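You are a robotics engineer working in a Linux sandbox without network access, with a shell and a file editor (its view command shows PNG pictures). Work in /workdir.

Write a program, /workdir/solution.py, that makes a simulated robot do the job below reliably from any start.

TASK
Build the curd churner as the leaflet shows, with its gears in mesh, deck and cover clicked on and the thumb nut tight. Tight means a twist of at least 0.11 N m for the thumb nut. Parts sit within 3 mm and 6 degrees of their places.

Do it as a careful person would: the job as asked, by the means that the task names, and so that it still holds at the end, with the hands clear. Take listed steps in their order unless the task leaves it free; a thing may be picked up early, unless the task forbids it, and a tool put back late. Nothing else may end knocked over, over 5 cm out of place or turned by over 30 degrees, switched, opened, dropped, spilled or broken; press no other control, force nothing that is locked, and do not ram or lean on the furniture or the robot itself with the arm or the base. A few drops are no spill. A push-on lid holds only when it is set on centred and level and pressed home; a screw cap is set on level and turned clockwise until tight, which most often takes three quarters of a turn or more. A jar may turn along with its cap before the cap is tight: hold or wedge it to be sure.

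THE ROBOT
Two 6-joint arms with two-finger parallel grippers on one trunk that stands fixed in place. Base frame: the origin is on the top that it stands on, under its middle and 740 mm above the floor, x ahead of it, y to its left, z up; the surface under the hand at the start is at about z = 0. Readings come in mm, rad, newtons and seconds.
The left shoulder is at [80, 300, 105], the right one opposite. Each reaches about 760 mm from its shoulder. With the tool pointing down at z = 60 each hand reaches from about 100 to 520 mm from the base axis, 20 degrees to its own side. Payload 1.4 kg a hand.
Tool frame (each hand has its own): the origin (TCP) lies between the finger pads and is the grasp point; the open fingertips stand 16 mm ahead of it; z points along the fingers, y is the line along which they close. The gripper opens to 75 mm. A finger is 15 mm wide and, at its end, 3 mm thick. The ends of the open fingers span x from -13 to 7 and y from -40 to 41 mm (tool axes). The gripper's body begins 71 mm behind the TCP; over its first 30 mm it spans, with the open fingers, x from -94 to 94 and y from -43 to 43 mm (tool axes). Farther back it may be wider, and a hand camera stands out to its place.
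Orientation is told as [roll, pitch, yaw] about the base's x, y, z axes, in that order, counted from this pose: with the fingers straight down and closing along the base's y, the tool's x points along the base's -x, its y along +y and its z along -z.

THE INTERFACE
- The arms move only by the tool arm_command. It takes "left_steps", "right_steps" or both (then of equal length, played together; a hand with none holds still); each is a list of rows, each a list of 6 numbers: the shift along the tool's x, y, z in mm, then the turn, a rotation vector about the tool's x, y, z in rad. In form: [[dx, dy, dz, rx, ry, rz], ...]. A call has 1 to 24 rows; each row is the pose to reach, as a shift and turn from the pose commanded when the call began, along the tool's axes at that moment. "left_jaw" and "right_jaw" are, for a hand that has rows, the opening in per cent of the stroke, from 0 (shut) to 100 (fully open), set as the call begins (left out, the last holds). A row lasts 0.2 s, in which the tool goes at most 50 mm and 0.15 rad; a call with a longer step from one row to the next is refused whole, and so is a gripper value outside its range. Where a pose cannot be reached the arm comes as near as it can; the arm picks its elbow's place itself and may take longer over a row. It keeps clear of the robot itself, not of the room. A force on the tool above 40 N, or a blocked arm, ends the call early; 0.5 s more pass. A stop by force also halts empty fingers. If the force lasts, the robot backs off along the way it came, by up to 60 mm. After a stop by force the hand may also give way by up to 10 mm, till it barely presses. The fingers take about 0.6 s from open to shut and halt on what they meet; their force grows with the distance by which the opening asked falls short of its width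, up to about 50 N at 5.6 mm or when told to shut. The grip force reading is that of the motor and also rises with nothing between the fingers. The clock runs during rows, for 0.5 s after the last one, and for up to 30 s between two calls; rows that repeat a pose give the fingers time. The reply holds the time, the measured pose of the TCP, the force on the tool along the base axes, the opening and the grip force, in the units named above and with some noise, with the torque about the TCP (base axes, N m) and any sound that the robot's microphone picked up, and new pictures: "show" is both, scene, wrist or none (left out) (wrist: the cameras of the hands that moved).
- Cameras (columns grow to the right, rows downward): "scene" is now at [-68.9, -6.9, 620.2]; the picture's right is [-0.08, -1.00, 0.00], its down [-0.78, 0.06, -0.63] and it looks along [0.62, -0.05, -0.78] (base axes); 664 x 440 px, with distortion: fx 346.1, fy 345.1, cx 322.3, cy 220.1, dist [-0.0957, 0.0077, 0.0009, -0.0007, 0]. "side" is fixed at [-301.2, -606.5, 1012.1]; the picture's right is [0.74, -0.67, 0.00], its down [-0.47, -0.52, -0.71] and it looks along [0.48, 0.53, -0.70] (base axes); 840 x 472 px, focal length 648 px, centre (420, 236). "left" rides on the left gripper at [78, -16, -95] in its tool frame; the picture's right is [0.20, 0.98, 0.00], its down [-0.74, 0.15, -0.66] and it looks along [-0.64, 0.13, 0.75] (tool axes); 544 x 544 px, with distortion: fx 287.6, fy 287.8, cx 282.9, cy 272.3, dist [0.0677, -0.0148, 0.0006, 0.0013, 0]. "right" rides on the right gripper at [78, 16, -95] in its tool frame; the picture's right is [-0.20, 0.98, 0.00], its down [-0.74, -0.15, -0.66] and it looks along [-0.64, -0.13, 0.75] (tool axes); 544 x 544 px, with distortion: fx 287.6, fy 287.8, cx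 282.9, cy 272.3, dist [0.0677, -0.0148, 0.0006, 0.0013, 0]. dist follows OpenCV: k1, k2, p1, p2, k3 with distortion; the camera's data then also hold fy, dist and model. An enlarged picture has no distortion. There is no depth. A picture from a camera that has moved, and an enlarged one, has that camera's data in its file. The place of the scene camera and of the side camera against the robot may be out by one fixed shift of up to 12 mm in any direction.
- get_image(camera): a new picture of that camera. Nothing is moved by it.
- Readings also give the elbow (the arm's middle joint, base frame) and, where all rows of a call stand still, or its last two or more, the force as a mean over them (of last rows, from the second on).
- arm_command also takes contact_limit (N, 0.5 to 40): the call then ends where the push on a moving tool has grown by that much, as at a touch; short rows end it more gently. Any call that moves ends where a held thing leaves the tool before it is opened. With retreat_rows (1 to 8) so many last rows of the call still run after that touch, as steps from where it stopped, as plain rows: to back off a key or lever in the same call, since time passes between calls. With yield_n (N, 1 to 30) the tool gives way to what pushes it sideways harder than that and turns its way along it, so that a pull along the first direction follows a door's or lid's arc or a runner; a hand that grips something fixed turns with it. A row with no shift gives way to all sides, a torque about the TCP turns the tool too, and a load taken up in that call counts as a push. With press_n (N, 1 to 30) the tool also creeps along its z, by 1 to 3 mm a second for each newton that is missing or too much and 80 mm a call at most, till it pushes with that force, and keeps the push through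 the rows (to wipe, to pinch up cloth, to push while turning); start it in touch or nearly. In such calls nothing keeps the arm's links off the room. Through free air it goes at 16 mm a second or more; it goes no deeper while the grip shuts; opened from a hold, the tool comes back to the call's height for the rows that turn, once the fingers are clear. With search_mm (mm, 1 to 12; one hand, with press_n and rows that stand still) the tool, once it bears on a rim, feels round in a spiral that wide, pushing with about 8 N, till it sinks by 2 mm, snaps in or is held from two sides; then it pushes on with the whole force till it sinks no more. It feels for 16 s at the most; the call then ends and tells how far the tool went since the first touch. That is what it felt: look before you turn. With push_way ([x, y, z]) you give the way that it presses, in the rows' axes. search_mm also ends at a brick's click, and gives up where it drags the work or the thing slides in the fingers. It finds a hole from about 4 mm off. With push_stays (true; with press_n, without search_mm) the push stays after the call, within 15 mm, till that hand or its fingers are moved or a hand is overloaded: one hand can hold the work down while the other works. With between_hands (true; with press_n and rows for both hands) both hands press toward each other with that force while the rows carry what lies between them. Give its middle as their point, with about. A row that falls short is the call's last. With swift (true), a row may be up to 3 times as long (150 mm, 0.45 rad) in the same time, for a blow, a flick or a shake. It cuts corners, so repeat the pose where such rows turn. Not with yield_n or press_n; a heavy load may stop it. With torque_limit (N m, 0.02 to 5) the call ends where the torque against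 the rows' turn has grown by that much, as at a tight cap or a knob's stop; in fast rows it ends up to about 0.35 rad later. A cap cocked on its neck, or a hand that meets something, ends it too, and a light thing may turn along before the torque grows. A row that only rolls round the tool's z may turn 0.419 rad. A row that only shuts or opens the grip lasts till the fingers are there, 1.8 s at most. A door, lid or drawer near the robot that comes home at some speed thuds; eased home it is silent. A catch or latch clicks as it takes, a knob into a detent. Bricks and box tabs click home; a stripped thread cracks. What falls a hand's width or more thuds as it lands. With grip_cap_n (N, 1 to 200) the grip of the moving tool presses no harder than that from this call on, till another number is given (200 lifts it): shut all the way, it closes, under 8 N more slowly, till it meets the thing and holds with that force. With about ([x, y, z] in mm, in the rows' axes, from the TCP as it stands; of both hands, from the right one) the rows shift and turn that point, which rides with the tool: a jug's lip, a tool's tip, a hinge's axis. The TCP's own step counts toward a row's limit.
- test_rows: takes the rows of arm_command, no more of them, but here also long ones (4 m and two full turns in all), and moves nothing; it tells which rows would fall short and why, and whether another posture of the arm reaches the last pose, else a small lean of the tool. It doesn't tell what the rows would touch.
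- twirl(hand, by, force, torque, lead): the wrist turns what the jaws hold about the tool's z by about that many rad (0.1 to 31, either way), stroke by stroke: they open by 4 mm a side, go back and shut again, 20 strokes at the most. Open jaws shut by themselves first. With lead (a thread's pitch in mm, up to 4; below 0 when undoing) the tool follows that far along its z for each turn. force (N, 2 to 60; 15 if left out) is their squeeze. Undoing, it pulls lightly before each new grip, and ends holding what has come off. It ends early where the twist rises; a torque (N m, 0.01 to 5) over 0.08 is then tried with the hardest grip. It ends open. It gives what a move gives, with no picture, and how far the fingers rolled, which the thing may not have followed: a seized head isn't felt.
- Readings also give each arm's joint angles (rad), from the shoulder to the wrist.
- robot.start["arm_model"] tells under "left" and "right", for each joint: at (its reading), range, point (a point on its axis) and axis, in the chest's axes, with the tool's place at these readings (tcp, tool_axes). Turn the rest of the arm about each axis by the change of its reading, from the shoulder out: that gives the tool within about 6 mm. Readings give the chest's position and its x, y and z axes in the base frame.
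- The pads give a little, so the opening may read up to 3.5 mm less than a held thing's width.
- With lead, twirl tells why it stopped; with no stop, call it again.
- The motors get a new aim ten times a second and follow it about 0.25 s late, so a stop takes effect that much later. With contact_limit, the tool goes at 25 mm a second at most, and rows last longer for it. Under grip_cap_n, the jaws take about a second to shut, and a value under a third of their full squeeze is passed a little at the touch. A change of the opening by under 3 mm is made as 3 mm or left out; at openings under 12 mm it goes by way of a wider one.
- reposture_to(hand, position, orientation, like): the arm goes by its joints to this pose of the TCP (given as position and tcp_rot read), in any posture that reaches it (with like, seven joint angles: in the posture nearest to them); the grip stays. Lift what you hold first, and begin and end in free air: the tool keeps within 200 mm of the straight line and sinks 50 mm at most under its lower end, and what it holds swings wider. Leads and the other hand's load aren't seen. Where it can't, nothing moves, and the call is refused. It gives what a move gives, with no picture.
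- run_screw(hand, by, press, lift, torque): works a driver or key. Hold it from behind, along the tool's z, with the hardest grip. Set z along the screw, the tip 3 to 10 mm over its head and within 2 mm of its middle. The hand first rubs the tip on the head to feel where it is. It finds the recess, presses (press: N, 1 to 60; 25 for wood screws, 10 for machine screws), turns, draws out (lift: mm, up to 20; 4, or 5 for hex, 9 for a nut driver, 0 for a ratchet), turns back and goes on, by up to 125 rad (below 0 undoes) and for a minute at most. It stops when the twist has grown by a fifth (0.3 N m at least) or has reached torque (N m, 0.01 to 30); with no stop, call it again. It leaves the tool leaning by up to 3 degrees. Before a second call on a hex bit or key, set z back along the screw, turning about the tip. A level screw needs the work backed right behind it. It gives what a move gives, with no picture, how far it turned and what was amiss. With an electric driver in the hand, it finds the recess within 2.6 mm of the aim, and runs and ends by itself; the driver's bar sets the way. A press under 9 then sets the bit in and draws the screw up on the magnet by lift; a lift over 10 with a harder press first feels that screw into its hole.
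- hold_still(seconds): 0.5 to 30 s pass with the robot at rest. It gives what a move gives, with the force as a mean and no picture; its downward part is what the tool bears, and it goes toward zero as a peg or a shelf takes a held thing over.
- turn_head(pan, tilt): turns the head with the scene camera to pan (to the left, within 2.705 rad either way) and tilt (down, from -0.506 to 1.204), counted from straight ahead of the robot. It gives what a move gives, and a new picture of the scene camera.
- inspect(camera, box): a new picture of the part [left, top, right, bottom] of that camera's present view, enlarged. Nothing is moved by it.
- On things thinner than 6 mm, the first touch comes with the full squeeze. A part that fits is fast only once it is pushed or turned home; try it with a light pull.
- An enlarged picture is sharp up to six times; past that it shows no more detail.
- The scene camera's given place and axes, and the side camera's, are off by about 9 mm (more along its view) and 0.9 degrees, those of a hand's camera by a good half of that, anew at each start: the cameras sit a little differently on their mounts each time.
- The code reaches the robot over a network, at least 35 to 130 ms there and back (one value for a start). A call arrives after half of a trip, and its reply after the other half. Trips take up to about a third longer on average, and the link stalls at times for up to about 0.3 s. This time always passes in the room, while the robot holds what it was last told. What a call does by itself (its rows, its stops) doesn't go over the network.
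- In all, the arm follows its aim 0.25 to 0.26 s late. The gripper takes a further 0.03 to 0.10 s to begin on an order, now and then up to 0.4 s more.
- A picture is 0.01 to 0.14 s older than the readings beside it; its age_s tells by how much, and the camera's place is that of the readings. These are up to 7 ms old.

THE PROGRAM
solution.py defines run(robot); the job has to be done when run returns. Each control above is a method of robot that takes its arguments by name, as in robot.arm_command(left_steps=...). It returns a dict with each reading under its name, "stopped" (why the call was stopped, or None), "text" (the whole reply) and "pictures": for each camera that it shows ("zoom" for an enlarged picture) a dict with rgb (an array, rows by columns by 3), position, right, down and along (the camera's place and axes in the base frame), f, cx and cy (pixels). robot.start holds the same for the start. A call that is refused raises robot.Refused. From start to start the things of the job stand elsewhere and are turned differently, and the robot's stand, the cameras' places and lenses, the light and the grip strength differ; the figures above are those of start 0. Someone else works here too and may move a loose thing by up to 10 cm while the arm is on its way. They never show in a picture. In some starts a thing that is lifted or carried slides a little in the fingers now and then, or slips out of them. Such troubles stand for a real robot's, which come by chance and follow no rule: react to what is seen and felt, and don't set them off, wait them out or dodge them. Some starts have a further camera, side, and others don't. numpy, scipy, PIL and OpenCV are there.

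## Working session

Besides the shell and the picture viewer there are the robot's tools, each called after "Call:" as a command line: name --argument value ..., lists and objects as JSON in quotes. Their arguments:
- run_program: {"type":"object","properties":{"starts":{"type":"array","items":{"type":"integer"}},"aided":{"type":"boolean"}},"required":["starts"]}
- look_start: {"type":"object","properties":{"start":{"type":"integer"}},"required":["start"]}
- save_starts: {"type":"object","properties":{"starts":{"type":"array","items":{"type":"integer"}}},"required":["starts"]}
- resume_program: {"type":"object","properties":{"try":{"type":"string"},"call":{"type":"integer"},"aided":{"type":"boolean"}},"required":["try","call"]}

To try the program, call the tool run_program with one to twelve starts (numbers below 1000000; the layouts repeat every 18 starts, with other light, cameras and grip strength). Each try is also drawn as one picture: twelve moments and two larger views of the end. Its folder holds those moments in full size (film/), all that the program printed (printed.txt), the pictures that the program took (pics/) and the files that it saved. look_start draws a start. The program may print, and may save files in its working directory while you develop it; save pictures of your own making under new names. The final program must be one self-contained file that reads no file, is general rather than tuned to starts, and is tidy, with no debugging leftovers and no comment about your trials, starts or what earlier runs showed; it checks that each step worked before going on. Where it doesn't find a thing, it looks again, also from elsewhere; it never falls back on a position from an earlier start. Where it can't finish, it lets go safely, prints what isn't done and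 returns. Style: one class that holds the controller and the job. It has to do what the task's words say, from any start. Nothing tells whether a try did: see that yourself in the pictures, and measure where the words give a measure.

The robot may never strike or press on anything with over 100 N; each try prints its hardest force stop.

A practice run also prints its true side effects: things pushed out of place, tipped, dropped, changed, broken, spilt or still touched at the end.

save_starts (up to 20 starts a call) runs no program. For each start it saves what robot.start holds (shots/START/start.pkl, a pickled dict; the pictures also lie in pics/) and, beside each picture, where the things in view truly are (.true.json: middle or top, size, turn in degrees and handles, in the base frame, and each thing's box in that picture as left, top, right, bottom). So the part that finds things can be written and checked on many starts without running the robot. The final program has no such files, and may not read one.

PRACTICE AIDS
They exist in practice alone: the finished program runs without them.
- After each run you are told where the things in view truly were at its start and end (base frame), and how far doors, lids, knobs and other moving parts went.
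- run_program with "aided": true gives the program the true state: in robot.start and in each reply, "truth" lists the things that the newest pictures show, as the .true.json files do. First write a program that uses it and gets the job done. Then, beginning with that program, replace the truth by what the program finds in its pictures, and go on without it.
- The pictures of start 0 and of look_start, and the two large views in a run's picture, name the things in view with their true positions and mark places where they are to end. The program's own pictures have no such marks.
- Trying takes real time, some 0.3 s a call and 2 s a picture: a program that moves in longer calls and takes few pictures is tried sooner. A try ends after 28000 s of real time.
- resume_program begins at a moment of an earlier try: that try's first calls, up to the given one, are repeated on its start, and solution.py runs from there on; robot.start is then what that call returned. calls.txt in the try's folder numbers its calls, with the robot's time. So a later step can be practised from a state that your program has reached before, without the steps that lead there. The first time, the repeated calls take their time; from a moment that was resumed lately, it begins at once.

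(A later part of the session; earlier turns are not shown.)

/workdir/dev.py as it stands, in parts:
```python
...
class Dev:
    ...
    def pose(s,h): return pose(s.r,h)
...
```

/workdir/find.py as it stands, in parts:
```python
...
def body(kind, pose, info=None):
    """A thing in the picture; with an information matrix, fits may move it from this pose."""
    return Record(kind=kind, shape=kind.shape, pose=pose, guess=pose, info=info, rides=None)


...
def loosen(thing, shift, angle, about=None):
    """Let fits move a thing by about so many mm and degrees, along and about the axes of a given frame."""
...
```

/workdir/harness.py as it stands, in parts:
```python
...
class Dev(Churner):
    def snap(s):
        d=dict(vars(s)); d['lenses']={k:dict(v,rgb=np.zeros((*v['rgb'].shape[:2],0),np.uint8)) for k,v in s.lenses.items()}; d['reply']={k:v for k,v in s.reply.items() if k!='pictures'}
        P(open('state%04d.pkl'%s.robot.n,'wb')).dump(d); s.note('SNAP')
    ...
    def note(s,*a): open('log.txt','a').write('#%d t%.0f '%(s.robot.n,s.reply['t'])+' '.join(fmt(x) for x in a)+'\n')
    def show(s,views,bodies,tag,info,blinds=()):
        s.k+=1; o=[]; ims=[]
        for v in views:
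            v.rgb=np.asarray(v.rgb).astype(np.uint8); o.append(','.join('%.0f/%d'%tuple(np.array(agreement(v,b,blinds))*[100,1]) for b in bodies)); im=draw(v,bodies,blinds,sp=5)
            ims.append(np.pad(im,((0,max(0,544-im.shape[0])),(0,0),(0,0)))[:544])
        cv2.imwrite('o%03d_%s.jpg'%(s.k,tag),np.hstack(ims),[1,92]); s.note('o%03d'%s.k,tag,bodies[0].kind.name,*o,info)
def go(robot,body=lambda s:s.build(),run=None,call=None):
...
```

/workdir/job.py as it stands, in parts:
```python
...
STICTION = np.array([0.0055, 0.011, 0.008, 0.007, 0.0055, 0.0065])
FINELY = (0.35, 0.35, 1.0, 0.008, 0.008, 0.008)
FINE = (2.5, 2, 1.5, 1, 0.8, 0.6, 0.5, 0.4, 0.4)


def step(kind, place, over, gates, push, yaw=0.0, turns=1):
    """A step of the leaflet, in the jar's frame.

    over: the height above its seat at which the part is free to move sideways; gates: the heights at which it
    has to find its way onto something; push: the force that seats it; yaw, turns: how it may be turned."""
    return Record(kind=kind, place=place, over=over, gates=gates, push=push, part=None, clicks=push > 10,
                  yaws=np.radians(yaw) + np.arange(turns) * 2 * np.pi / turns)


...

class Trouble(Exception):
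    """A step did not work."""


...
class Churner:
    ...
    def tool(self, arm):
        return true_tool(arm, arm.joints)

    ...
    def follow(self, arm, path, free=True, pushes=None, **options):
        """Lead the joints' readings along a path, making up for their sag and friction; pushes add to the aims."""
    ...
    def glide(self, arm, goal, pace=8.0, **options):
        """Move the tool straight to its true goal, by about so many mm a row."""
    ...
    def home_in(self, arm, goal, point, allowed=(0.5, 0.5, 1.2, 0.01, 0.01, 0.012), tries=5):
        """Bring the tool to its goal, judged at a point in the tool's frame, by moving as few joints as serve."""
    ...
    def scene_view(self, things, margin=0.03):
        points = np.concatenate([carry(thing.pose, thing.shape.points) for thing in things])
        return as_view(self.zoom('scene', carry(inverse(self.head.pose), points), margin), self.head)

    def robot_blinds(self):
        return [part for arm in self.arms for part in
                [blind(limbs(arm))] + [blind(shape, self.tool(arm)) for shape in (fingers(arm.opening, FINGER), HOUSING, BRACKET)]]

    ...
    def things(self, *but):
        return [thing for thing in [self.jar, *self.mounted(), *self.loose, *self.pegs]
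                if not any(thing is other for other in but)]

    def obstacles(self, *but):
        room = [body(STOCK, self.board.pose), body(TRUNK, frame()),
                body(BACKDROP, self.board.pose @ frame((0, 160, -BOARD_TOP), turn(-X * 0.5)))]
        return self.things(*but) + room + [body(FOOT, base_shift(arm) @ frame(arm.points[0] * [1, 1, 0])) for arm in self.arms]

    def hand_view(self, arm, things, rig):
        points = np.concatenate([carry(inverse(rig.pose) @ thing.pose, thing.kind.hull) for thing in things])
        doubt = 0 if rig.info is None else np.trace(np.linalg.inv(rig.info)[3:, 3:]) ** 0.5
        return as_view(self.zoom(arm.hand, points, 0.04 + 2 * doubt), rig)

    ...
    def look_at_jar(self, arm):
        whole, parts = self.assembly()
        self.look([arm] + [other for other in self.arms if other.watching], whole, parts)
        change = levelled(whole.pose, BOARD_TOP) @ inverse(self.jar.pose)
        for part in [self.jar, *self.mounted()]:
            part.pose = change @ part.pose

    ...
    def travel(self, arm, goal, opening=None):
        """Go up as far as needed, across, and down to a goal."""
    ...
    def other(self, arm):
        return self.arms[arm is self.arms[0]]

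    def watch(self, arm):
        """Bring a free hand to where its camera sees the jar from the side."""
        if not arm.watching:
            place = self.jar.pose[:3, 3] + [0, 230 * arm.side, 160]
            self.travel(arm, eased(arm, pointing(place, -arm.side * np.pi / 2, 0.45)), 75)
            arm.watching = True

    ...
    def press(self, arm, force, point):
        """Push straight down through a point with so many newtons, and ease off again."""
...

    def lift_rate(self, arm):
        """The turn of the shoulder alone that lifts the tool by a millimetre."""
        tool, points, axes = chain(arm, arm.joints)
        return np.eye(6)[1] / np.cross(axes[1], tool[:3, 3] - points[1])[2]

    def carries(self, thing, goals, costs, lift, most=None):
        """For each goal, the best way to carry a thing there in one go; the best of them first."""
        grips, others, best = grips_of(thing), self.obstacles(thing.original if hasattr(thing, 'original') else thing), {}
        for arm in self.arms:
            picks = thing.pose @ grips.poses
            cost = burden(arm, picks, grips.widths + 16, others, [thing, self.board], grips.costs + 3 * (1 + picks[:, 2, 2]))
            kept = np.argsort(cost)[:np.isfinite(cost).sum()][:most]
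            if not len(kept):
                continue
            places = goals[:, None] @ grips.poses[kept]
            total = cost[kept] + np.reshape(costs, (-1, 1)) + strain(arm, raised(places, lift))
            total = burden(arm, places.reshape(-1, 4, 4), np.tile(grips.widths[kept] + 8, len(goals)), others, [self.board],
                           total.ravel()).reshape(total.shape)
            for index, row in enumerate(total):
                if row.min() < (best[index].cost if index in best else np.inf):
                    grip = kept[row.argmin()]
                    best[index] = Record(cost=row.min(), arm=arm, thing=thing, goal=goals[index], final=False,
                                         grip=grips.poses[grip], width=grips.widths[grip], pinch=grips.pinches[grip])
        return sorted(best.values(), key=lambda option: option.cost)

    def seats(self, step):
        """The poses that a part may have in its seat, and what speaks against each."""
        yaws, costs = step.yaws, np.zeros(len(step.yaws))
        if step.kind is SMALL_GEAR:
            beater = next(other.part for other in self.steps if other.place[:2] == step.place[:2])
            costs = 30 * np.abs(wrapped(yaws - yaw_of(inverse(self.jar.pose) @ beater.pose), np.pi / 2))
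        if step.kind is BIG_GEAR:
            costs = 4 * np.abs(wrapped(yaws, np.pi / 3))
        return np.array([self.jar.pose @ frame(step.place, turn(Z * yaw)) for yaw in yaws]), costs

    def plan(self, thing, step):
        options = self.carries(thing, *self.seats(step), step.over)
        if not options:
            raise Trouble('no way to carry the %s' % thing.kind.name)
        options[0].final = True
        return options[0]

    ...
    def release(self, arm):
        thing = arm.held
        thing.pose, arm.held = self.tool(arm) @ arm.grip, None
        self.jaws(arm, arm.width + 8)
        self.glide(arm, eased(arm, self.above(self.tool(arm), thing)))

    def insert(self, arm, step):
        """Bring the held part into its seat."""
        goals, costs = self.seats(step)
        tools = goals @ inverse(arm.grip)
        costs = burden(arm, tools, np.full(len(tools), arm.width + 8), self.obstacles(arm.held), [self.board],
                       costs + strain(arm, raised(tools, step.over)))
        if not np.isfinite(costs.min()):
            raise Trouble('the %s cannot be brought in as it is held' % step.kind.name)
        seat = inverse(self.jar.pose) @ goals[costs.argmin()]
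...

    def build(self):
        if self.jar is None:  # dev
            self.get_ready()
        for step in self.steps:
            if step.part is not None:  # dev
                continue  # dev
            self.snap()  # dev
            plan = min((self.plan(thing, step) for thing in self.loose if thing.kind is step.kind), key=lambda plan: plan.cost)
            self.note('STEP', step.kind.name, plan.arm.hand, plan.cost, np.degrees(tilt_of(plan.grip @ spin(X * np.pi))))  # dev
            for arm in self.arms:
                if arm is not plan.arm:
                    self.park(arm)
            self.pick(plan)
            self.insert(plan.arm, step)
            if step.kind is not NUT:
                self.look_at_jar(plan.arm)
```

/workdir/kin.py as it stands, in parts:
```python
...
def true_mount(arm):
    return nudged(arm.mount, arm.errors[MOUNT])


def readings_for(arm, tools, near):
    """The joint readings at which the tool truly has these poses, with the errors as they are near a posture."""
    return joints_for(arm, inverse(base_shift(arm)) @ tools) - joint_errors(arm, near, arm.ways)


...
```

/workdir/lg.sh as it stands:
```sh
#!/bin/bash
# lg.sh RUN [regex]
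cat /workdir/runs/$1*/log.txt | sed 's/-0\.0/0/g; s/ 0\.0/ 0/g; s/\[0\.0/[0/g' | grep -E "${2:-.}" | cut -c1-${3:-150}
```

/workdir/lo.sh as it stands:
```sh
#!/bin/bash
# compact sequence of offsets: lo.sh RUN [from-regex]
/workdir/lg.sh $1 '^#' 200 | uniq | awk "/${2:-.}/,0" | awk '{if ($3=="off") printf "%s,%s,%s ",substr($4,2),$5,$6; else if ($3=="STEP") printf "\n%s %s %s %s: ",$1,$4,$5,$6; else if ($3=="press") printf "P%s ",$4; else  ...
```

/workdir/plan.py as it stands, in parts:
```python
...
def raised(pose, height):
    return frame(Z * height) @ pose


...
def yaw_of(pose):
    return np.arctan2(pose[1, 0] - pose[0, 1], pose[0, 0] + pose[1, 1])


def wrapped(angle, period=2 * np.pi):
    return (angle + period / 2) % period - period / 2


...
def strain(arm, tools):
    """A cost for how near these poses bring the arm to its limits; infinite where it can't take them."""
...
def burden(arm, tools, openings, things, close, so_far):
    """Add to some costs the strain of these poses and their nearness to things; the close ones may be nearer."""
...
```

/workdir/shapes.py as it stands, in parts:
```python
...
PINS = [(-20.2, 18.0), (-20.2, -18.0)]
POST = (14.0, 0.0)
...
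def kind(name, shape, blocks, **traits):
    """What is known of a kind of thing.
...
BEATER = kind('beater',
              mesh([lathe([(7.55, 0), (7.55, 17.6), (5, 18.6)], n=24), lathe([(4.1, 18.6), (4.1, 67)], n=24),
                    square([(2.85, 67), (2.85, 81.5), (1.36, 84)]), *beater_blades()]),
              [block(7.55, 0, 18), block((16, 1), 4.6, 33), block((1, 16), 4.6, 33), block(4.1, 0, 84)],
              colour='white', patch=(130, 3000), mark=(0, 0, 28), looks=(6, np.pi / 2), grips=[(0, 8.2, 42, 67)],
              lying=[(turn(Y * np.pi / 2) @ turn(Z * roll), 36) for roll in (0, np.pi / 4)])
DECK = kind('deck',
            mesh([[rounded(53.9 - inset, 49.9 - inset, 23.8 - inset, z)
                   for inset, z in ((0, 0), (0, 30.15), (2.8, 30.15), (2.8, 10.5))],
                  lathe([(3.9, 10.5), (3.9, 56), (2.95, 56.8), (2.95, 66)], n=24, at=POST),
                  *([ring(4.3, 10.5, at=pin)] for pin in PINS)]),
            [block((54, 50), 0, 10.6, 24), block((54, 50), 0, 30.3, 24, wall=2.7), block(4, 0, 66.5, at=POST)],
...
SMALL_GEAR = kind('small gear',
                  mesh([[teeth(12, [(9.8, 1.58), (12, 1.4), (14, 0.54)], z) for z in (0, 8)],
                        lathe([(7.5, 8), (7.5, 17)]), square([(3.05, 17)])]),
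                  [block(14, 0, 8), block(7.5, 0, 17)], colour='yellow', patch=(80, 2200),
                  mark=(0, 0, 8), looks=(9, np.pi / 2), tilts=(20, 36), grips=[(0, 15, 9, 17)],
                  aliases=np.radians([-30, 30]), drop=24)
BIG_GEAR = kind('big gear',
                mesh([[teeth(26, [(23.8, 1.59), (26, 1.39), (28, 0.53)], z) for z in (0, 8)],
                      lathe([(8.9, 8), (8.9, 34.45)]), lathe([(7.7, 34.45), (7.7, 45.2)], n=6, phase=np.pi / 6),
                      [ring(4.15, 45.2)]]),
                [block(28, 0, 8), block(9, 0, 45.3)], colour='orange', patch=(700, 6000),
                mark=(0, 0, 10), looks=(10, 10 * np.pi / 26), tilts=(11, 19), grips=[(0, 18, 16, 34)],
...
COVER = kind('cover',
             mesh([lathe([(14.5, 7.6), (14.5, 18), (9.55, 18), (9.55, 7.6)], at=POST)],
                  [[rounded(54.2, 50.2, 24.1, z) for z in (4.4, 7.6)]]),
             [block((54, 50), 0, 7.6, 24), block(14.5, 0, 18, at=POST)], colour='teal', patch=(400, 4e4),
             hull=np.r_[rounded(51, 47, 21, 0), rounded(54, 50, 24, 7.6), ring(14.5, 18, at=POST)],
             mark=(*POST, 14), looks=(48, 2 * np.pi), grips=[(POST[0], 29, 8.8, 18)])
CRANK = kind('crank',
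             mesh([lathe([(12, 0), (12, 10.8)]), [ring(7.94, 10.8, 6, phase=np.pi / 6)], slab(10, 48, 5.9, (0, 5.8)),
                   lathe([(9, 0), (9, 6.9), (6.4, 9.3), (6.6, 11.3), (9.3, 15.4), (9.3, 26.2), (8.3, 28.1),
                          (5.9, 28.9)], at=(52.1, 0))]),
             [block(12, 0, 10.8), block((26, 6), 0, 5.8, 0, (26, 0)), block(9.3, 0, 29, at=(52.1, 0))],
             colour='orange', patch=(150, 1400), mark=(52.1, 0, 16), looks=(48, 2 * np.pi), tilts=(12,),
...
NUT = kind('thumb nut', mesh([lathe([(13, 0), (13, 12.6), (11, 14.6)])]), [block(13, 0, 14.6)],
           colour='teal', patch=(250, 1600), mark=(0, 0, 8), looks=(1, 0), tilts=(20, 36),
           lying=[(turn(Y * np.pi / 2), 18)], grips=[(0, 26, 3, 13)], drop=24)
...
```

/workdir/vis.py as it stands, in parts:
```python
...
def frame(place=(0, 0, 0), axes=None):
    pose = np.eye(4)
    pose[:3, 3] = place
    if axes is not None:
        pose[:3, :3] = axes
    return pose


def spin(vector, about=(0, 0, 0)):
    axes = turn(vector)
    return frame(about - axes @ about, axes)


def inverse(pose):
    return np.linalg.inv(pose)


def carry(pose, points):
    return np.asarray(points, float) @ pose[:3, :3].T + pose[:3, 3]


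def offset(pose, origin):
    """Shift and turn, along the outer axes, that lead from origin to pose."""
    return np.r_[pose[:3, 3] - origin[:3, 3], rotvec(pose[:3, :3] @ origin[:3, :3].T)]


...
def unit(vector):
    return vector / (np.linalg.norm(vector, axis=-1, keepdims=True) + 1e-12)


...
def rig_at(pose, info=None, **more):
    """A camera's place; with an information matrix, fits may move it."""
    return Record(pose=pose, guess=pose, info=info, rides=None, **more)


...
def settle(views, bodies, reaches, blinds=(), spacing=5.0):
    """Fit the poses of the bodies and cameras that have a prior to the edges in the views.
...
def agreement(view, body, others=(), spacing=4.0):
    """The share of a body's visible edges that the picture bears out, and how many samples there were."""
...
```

```bash
cd /workdir && python - <<'E'
s=open('job.py').read()
a=s.index("def step(kind"); b=s.index("class Trouble")
s=s[:a]+'''def gate(height, mouth=(0, 0, 0), radius=0.0, tilt=0.0, aside=0.0, twist=0.0):
    """A place, so high above its seat, where a part has to find its way onto something.

    Where no chamfer leads it, the hole at mouth (part's frame) is offered tilted and a little aside, so that
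    its low edge catches and centres it. With twist, the part is turned to and fro till it drops. Angles in degrees."""
    return Record(height=height, mouth=np.array(mouth, float), radius=radius, tilt=np.radians(tilt), aside=aside,
                  twist=np.radians(twist))


def step(kind, place, over, gates, push, yaw=0.0, turns=1):
    """A step of the leaflet, in the jar's frame.

    over: the height above its seat at which the part is free to move sideways; push: the force that seats it;
    yaw, turns: how it may be turned."""
    return Record(kind=kind, place=place, over=over, gates=gates, push=push, part=None, clicks=kind in (DECK, COVER),
                  yaws=np.radians(yaw) + np.arange(turns) * 2 * np.pi / turns)


def leaflet():
    """The steps in their order. The yaws are those at which the gears' teeth fall between each other."""
    sides = list(zip(PINS, (17.24, 12.76)))
    return [*(step(BEATER, (*pin, 7), 69, [gate(14)], 3, yaw, 12) for pin, yaw in sides),
            step(DECK, (0, 0, 64.1), 33, [gate(19.6), gate(6, (0, 0, 0), 62, 2.5, 1.4, 0.7)], 20),
            *(step(SMALL_GEAR, (*pin, 74.6), 24, [gate(15.5, twist=5)], 3, yaw, 12) for pin, yaw in sides),
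            step(BIG_GEAR, (*POST, 74.6), 62, [gate(55.5), gate(45.5), gate(8, twist=3)], 3, 0, 26),
            step(COVER, (0, 0, 89.8), 48, [gate(25.6), gate(14.8, (*POST, 4.4), 9, 6.5, 0.9),
                                           gate(4.4, (*POST, 0), twist=1.2)], 20),
            step(CRANK, (*POST, 109.05), 28, [gate(10.8, (0, 0, 0), 8, 8, 0.9, 4)], 4),
            step(NUT, (*POST, 120.4), 17, [gate(9.7)], 3, 0, 24)]


'''+s[b:]
a=s.index("    def insert(self, arm, step):"); b=s.index("    def build(self):")
s=s[:a]+'''    def seat_for(self, arm, step):
        """The pose in the jar's frame that suits the held part best."""
        goals, costs = self.seats(step)
        tools = goals @ inverse(arm.grip)
        costs = burden(arm, tools, np.full(len(tools), arm.width + 8), self.obstacles(arm.held), [self.board],
                       costs + strain(arm, raised(tools, step.over)))
        if not np.isfinite(costs.min()):
            raise Trouble('the %s cannot be brought in as it is held' % step.kind.name)
        return inverse(self.jar.pose) @ goals[costs.argmin()]

    def offered(self, arm, seat, height, mouth=(0, 0, 0), aside=0.0, tilt=0.0, yaw=0.0):
        """The tool's pose that holds a part over its seat: shifted and tilted toward the arm, and turned."""
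        part = raised(self.jar.pose @ seat, height)
        centre = carry(part, mouth)
        inward = unit((arm.points[0] - centre) * [1, 1, 0])
        return (frame(aside * inward) @ spin(tilt * np.cross(Z, inward), centre) @ spin(yaw * Z, centre) @ part
                @ inverse(arm.grip))

    def height(self, arm, seat):
        """How high the held part is over its seat."""
        self.note('off', offset(self.tool(arm) @ arm.grip, self.jar.pose @ seat) * [1, 1, 1, 57, 57, 57])  # dev
        return (self.tool(arm) @ arm.grip)[2, 3] - (self.jar.pose @ seat)[2, 3]

    def line_up(self, arm, seat, gate):
        """Bring the held part just over a gate, by looking and correcting."""
        def goal():
            return self.offered(arm, seat, gate.height + 2.5 + gate.radius * gate.tilt, gate.mouth, gate.aside, gate.tilt)

        self.glide(arm, raised(goal(), 1), 5)
        for _ in range(3):
            self.look_at_jar(arm)
            mouth = carry(arm.grip, gate.mouth)
            miss = np.linalg.norm((carry(goal(), mouth) - carry(self.tool(arm), mouth))[:2])
            self.home_in(arm, goal(), mouth, tries=4)
            self.height(arm, seat)  # dev
            if miss < 3:
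                break

    def enter(self, arm, seat, gate):
        """Lower the held part through a gate under a light push."""
        dip = gate.radius * gate.tilt
        rows = [(height, gate.aside, 1, 0, push) for height, push in ((dip + 1, 0), (dip - 0.5, 0), (-1, 0.5), (-2, 1))]
        if gate.tilt:
            rows += [(-2 - 2 * part, gate.aside - (gate.aside + 3) * part, 1, 0, 2 + part) for part in np.linspace(0, 1, 5)]
            rows += [(-4 - 2 * part, 3 * part - 3, 1 - part, 0, 3 - part) for part in (0.2, 0.4, 0.6, 0.8, 1)]
        else:
            rows += [(-3.5, 0, 0, 0, 1.5), (-5, 0, 0, 0, 1.5)]
        if gate.twist:
            rows += [(-5, 0, 0, part, 2) for part in (0.5, 1, 0.5, 0, -0.5, -1, -0.5, 0)]
        tools = [self.offered(arm, seat, max(gate.height + height, -0.5), gate.mouth, aside, tilt * gate.tilt, yaw * gate.twist)
                 for height, aside, tilt, yaw, _ in rows]
        give = self.give(arm, arm.joints, carry(self.tool(arm) @ arm.grip, gate.mouth))
        self.follow(arm, readings_for(arm, np.array(tools), arm.joints), False, np.outer([row[-1] for row in rows], give))

    def insert(self, arm, step):
        """Bring the held part into its seat."""
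        seat = self.seat_for(arm, step)
        self.travel(arm, self.offered(arm, seat, step.over + 4))
        self.watch(self.other(arm))
        if step.over > step.gates[0].height + 15:
            self.look_at_jar(arm)
            self.glide(arm, self.offered(arm, seat, step.over))
        gates, self.heard = step.gates, \'\'
        if step.kind is NUT:  # dev
            self.line_up(arm, seat, gates[0])  # dev
            self.seat = seat  # dev
            self.snap()  # dev
            raise Trouble('nut')  # dev
        for _ in range(5 + len(gates)):
            self.line_up(arm, seat, gates[0])
            self.enter(arm, seat, gates[0])
            last = step.gates[-1].height
            if self.height(arm, seat) < last - 3 or step.clicks and len(gates) == 1:
                self.glide(arm, self.offered(arm, seat, -1), 2.5, free=False)
                self.press(arm, step.push, (self.tool(arm) @ arm.grip)[:3, 3])
                if 'snap' in self.heard if step.clicks else self.height(arm, seat) < 2:
                    break
            gates = [gate for gate in step.gates if gate.height < self.height(arm, seat) + 3] or step.gates[-1:]
        else:
            raise Trouble('the %s does not go in' % step.kind.name)
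        step.part = arm.held
        self.loose = [thing for thing in self.loose if thing is not arm.held]
        self.release(arm)
        step.part.pose = self.jar.pose @ seat

    def measure(self, views, part, period):
        """Fit the height and the turn of a mounted part. Returns how far it is above where it should be."""
        seated, blinds = part.pose, self.things(part) + self.robot_blinds()
        turns = np.arange(-period / 2, period / 2 + 0.01, 0.06)
        guesses = [body(part.kind, seated @ spin(Z * angle)) for angle in turns]

        def support(guess):
            shares, counts = np.array([agreement(view, guess, blinds, 6) for view in views]).T
            return shares @ counts / (counts.sum() + 10)

        fits = sorted(guesses, key=support)[-3:]
        for fit in fits:
            settle(views, [loosen(fit, [0.3, 0.3, 2], [0.3, 0.3, 3])], FINE, blinds)
        best = max(fits, key=support)
        self.show(views, [best], 'seat', np.r_[offset(best.pose, seated) * [1, 1, 1, 57, 57, 57], support(best)], blinds)  # dev
        part.pose = seated @ spin(Z * yaw_of(inverse(seated) @ best.pose))
        return best.pose[2, 3] - seated[2, 3] if support(best) > 0.3 else np.inf

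    def check_seat(self, arm, part):
        self.look_at_jar(arm)
        views = [self.hand_view(each, [part], rig_at(self.tool(each) @ true_mount(each))) for each in (arm, self.other(arm))]
        return self.measure(views + [self.scene_view([part])], part, {'beater': np.pi / 2, 'small gear': np.pi / 2, 'big gear': np.pi / 3, 'crank': 0.3}.get(part.kind.name, 0))

'''+s[b:]
s=s.replace('''            if step.kind is not NUT:
                self.look_at_jar(plan.arm)''','''            self.check_seat(plan.arm, step.part)
            if step.kind is COVER:
                self.check_seat(plan.arm, self.steps[5].part)''')
s=s.replace('''        if step.kind is BIG_GEAR:
''','''        if step.kind is CRANK:
            gear = next(other.part for other in self.steps if other.kind is BIG_GEAR)
            yaws = yaws + wrapped(yaw_of(inverse(self.jar.pose) @ gear.pose), np.pi / 3)
        if step.kind is BIG_GEAR:
''')
a=s.index("    def lift_rate("); b=s.index("    def carries(")
s=s[:a]+s[b:]
s=s.replace("FINELY = (0.35, 0.35, 1.0, 0.008, 0.008, 0.008)\n","")
open('job.py','w').write(s)
s=open('harness.py').read()
s+='''def renew(s):
    old=s.steps; s.steps=[Record(**{**vars(n),'part':o.part}) for n,o in zip(leaflet(),s.steps)]
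    for t in s.things(): t.shape=t.kind.shape
'''
open('harness.py','w').write(s)
E
cat > solution.py <<'E'
import sys
sys.path.insert(0,'/workdir')
from harness import *
def body_(s):
    renew(s); arm=s.arms[1]; s.insert(arm,s.steps[6]); s.check_seat(arm,s.steps[6].part); s.check_seat(arm,s.steps[5].part); s.build()
def run(robot): go(robot,body_,run='018',call=514)
E
```

```text
(no output)
```

Call:
resume_program --try "018_start0" --call 514

```text
start 0: the program ran to its end; ended at 836 s after 126 calls; force stops 1, the hardest at 40 N; side effects: ch nut is still touched; picture: runs/023_start0/film.png
truly, at the start (base frame, mm): churner beater middle [257.0, 190.0, 51.0], turned 103.0 degrees; small gear middle [216.0, -131.0, 14.0], turned -146.0 degrees; churner beater middle [276.0, 260.0, 51.0], turned 71.0 degrees; small gear middle [210.0, -4.0, 9.0], turned -151.0 degrees; big gear middle [308.0, -275.0, 32.0], turned -134.0 degrees; churner crank middle [295.0, 344.0, 24.0], turned 93.0 degrees; gear deck middle [464.0, 263.0, 43.0], turned 75.0 degrees; gear cover middle [378.0, -132.0, 18.0], turned -174.0 degrees; thumb nut middle [423.0, -295.0, 17.0], turned -177.0 degrees; churner jar middle [345.0, 40.0, 44.0], turned -90.0 degrees; churner work board middle [375.0, 40.0, 12.0], turned -90.0 degrees; purple stock tumbler middle [680.0, -425.0, 45.0], turned 90.0 degrees; blue stock tumbler middle [585.0, 575.0, 45.0], turned 90.0 degrees; churner leaflet middle [652.0, -38.0, 133.0], turned -90.0 degrees; red stock tumbler middle [675.0, -510.0, 45.0], turned 90.0 degrees; yellow stock tumbler middle [685.0, 505.0, 45.0], turned 90.0 degrees
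truly, at the end (base frame, mm): churner beater middle [327.0, 60.0, 58.0], turned 79.0 degrees; small gear middle [326.0, 60.0, 92.0], turned -16.0 degrees; churner beater middle [363.0, 60.0, 58.0], turned 16.0 degrees; small gear middle [363.0, 61.0, 92.0], turned -164.0 degrees; big gear middle [345.0, 26.0, 106.0], turned -90.0 degrees; churner crank middle [345.0, 0.0, 131.0], turned -90.0 degrees; gear deck middle [345.0, 40.0, 107.0], turned -90.0 degrees; gear cover middle [345.0, 40.0, 108.0], turned -90.0 degrees; thumb nut middle [345.0, 26.0, 150.0], turned -132.0 degrees; churner jar middle [345.0, 40.0, 44.0], turned -90.0 degrees; churner work board middle [375.0, 40.0, 12.0], turned -90.0 degrees; churner leaflet middle [652.0, -38.0, 133.0], turned -90.0 degrees; blue stock tumbler middle [585.0, 575.0, 45.0], turned 90.0 degrees; yellow stock tumbler middle [685.0, 505.0, 45.0], turned 90.0 degrees
  ~~~~~~~~~~~^^^^^^^^^^^^^^^^
  File "/workdir/job.py", line 567, in insert
    raise Trouble('nut')  # dev
    ^^^^^^^^^^^^^^^^^^^^
job.Trouble: nut

calls 640 real 275
```

```bash
cd /workdir && ./lo.sh 023; ./lg.sh 023 ' seat|rror|SNAP|grip' 150 | grep -v 'grip [cn][or]' | cut -d' ' -f1,3-
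```

```text
L L 0.3,0.3,29.3 -3.0,-1.5,18.7 L 0,-0.1,19.7 -2.1,0.3,10.2 L 0.3,1.1,11.1 0.3,1.0,11.3 snap P20 L L 
#564 crank left 6.11: L L L L 0.3,0.6,16.0 0.1,1.7,0.8 P4 0.2,0.1,-1.6 L 
#615 thumb nut right: L L L 0.2,-0.4,12.8 

#558 o107 seat cover 65/640 71/462 72/401 [0 0 0.1 -0.1 0 -0.1 0.7]
#564 o109 seat big gear 48/1219 51/424 45/406 [0 -0.2 -0.4 0 -0.1 -0.4 0.5]
#564 SNAP
#581 gripped 17.40 18.60
#615 o118 seat crank 63/550 40/278 52/270 [0.4 0.2 -0.2 4.7 -0.6 -0.1 0.5]
#615 SNAP
#627 gripped 24.80 26
#629 o121 grip thumb nut 92/422 [-0.6 -0.1 0.7 0.5 -0.3 1.2]
#636 o122 grip thumb nut 91/425 [0 0 0 0.4 0 1.2]
#640 SNAP
```

```bash
cd /workdir; ls; wc -l *.py
```

```text
__pycache__
ba.py
c1.py
c2.py
c3.py
dev.py
f1.py
f2.py
f3.py
fake.py
find.py
g1.py
geo.py
harness.py
job.py
kin.py
kt.py
lg.sh
lib.py
lo.sh
pics
plan.py
rec.py
runs
shapes.py
shots
solution.py
start0
t1.py
t10.py
t11.py
t12.py
t2.py
t3.py
t4.py
t5.py
t6.py
t7.py
t8.py
t9.py
tile.py
v
vis.py
    83 ba.py
    19 c1.py
    12 c2.py
    35 c3.py
    66 dev.py
    18 f1.py
    32 f2.py
    41 f3.py
    25 fake.py
   231 find.py
    10 g1.py
   120 geo.py
    56 harness.py
   624 job.py
   122 kin.py
     9 kt.py
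    50 lib.py
   104 plan.py
    18 rec.py
   132 shapes.py
     6 solution.py
    23 t1.py
     7 t10.py
     9 t11.py
     9 t12.py
    16 t2.py
    23 t3.py
    12 t4.py
    16 t5.py
    45 t6.py
    30 t7.py
    16 t8.py
     9 t9.py
    16 tile.py
   285 vis.py
  2329 total
```

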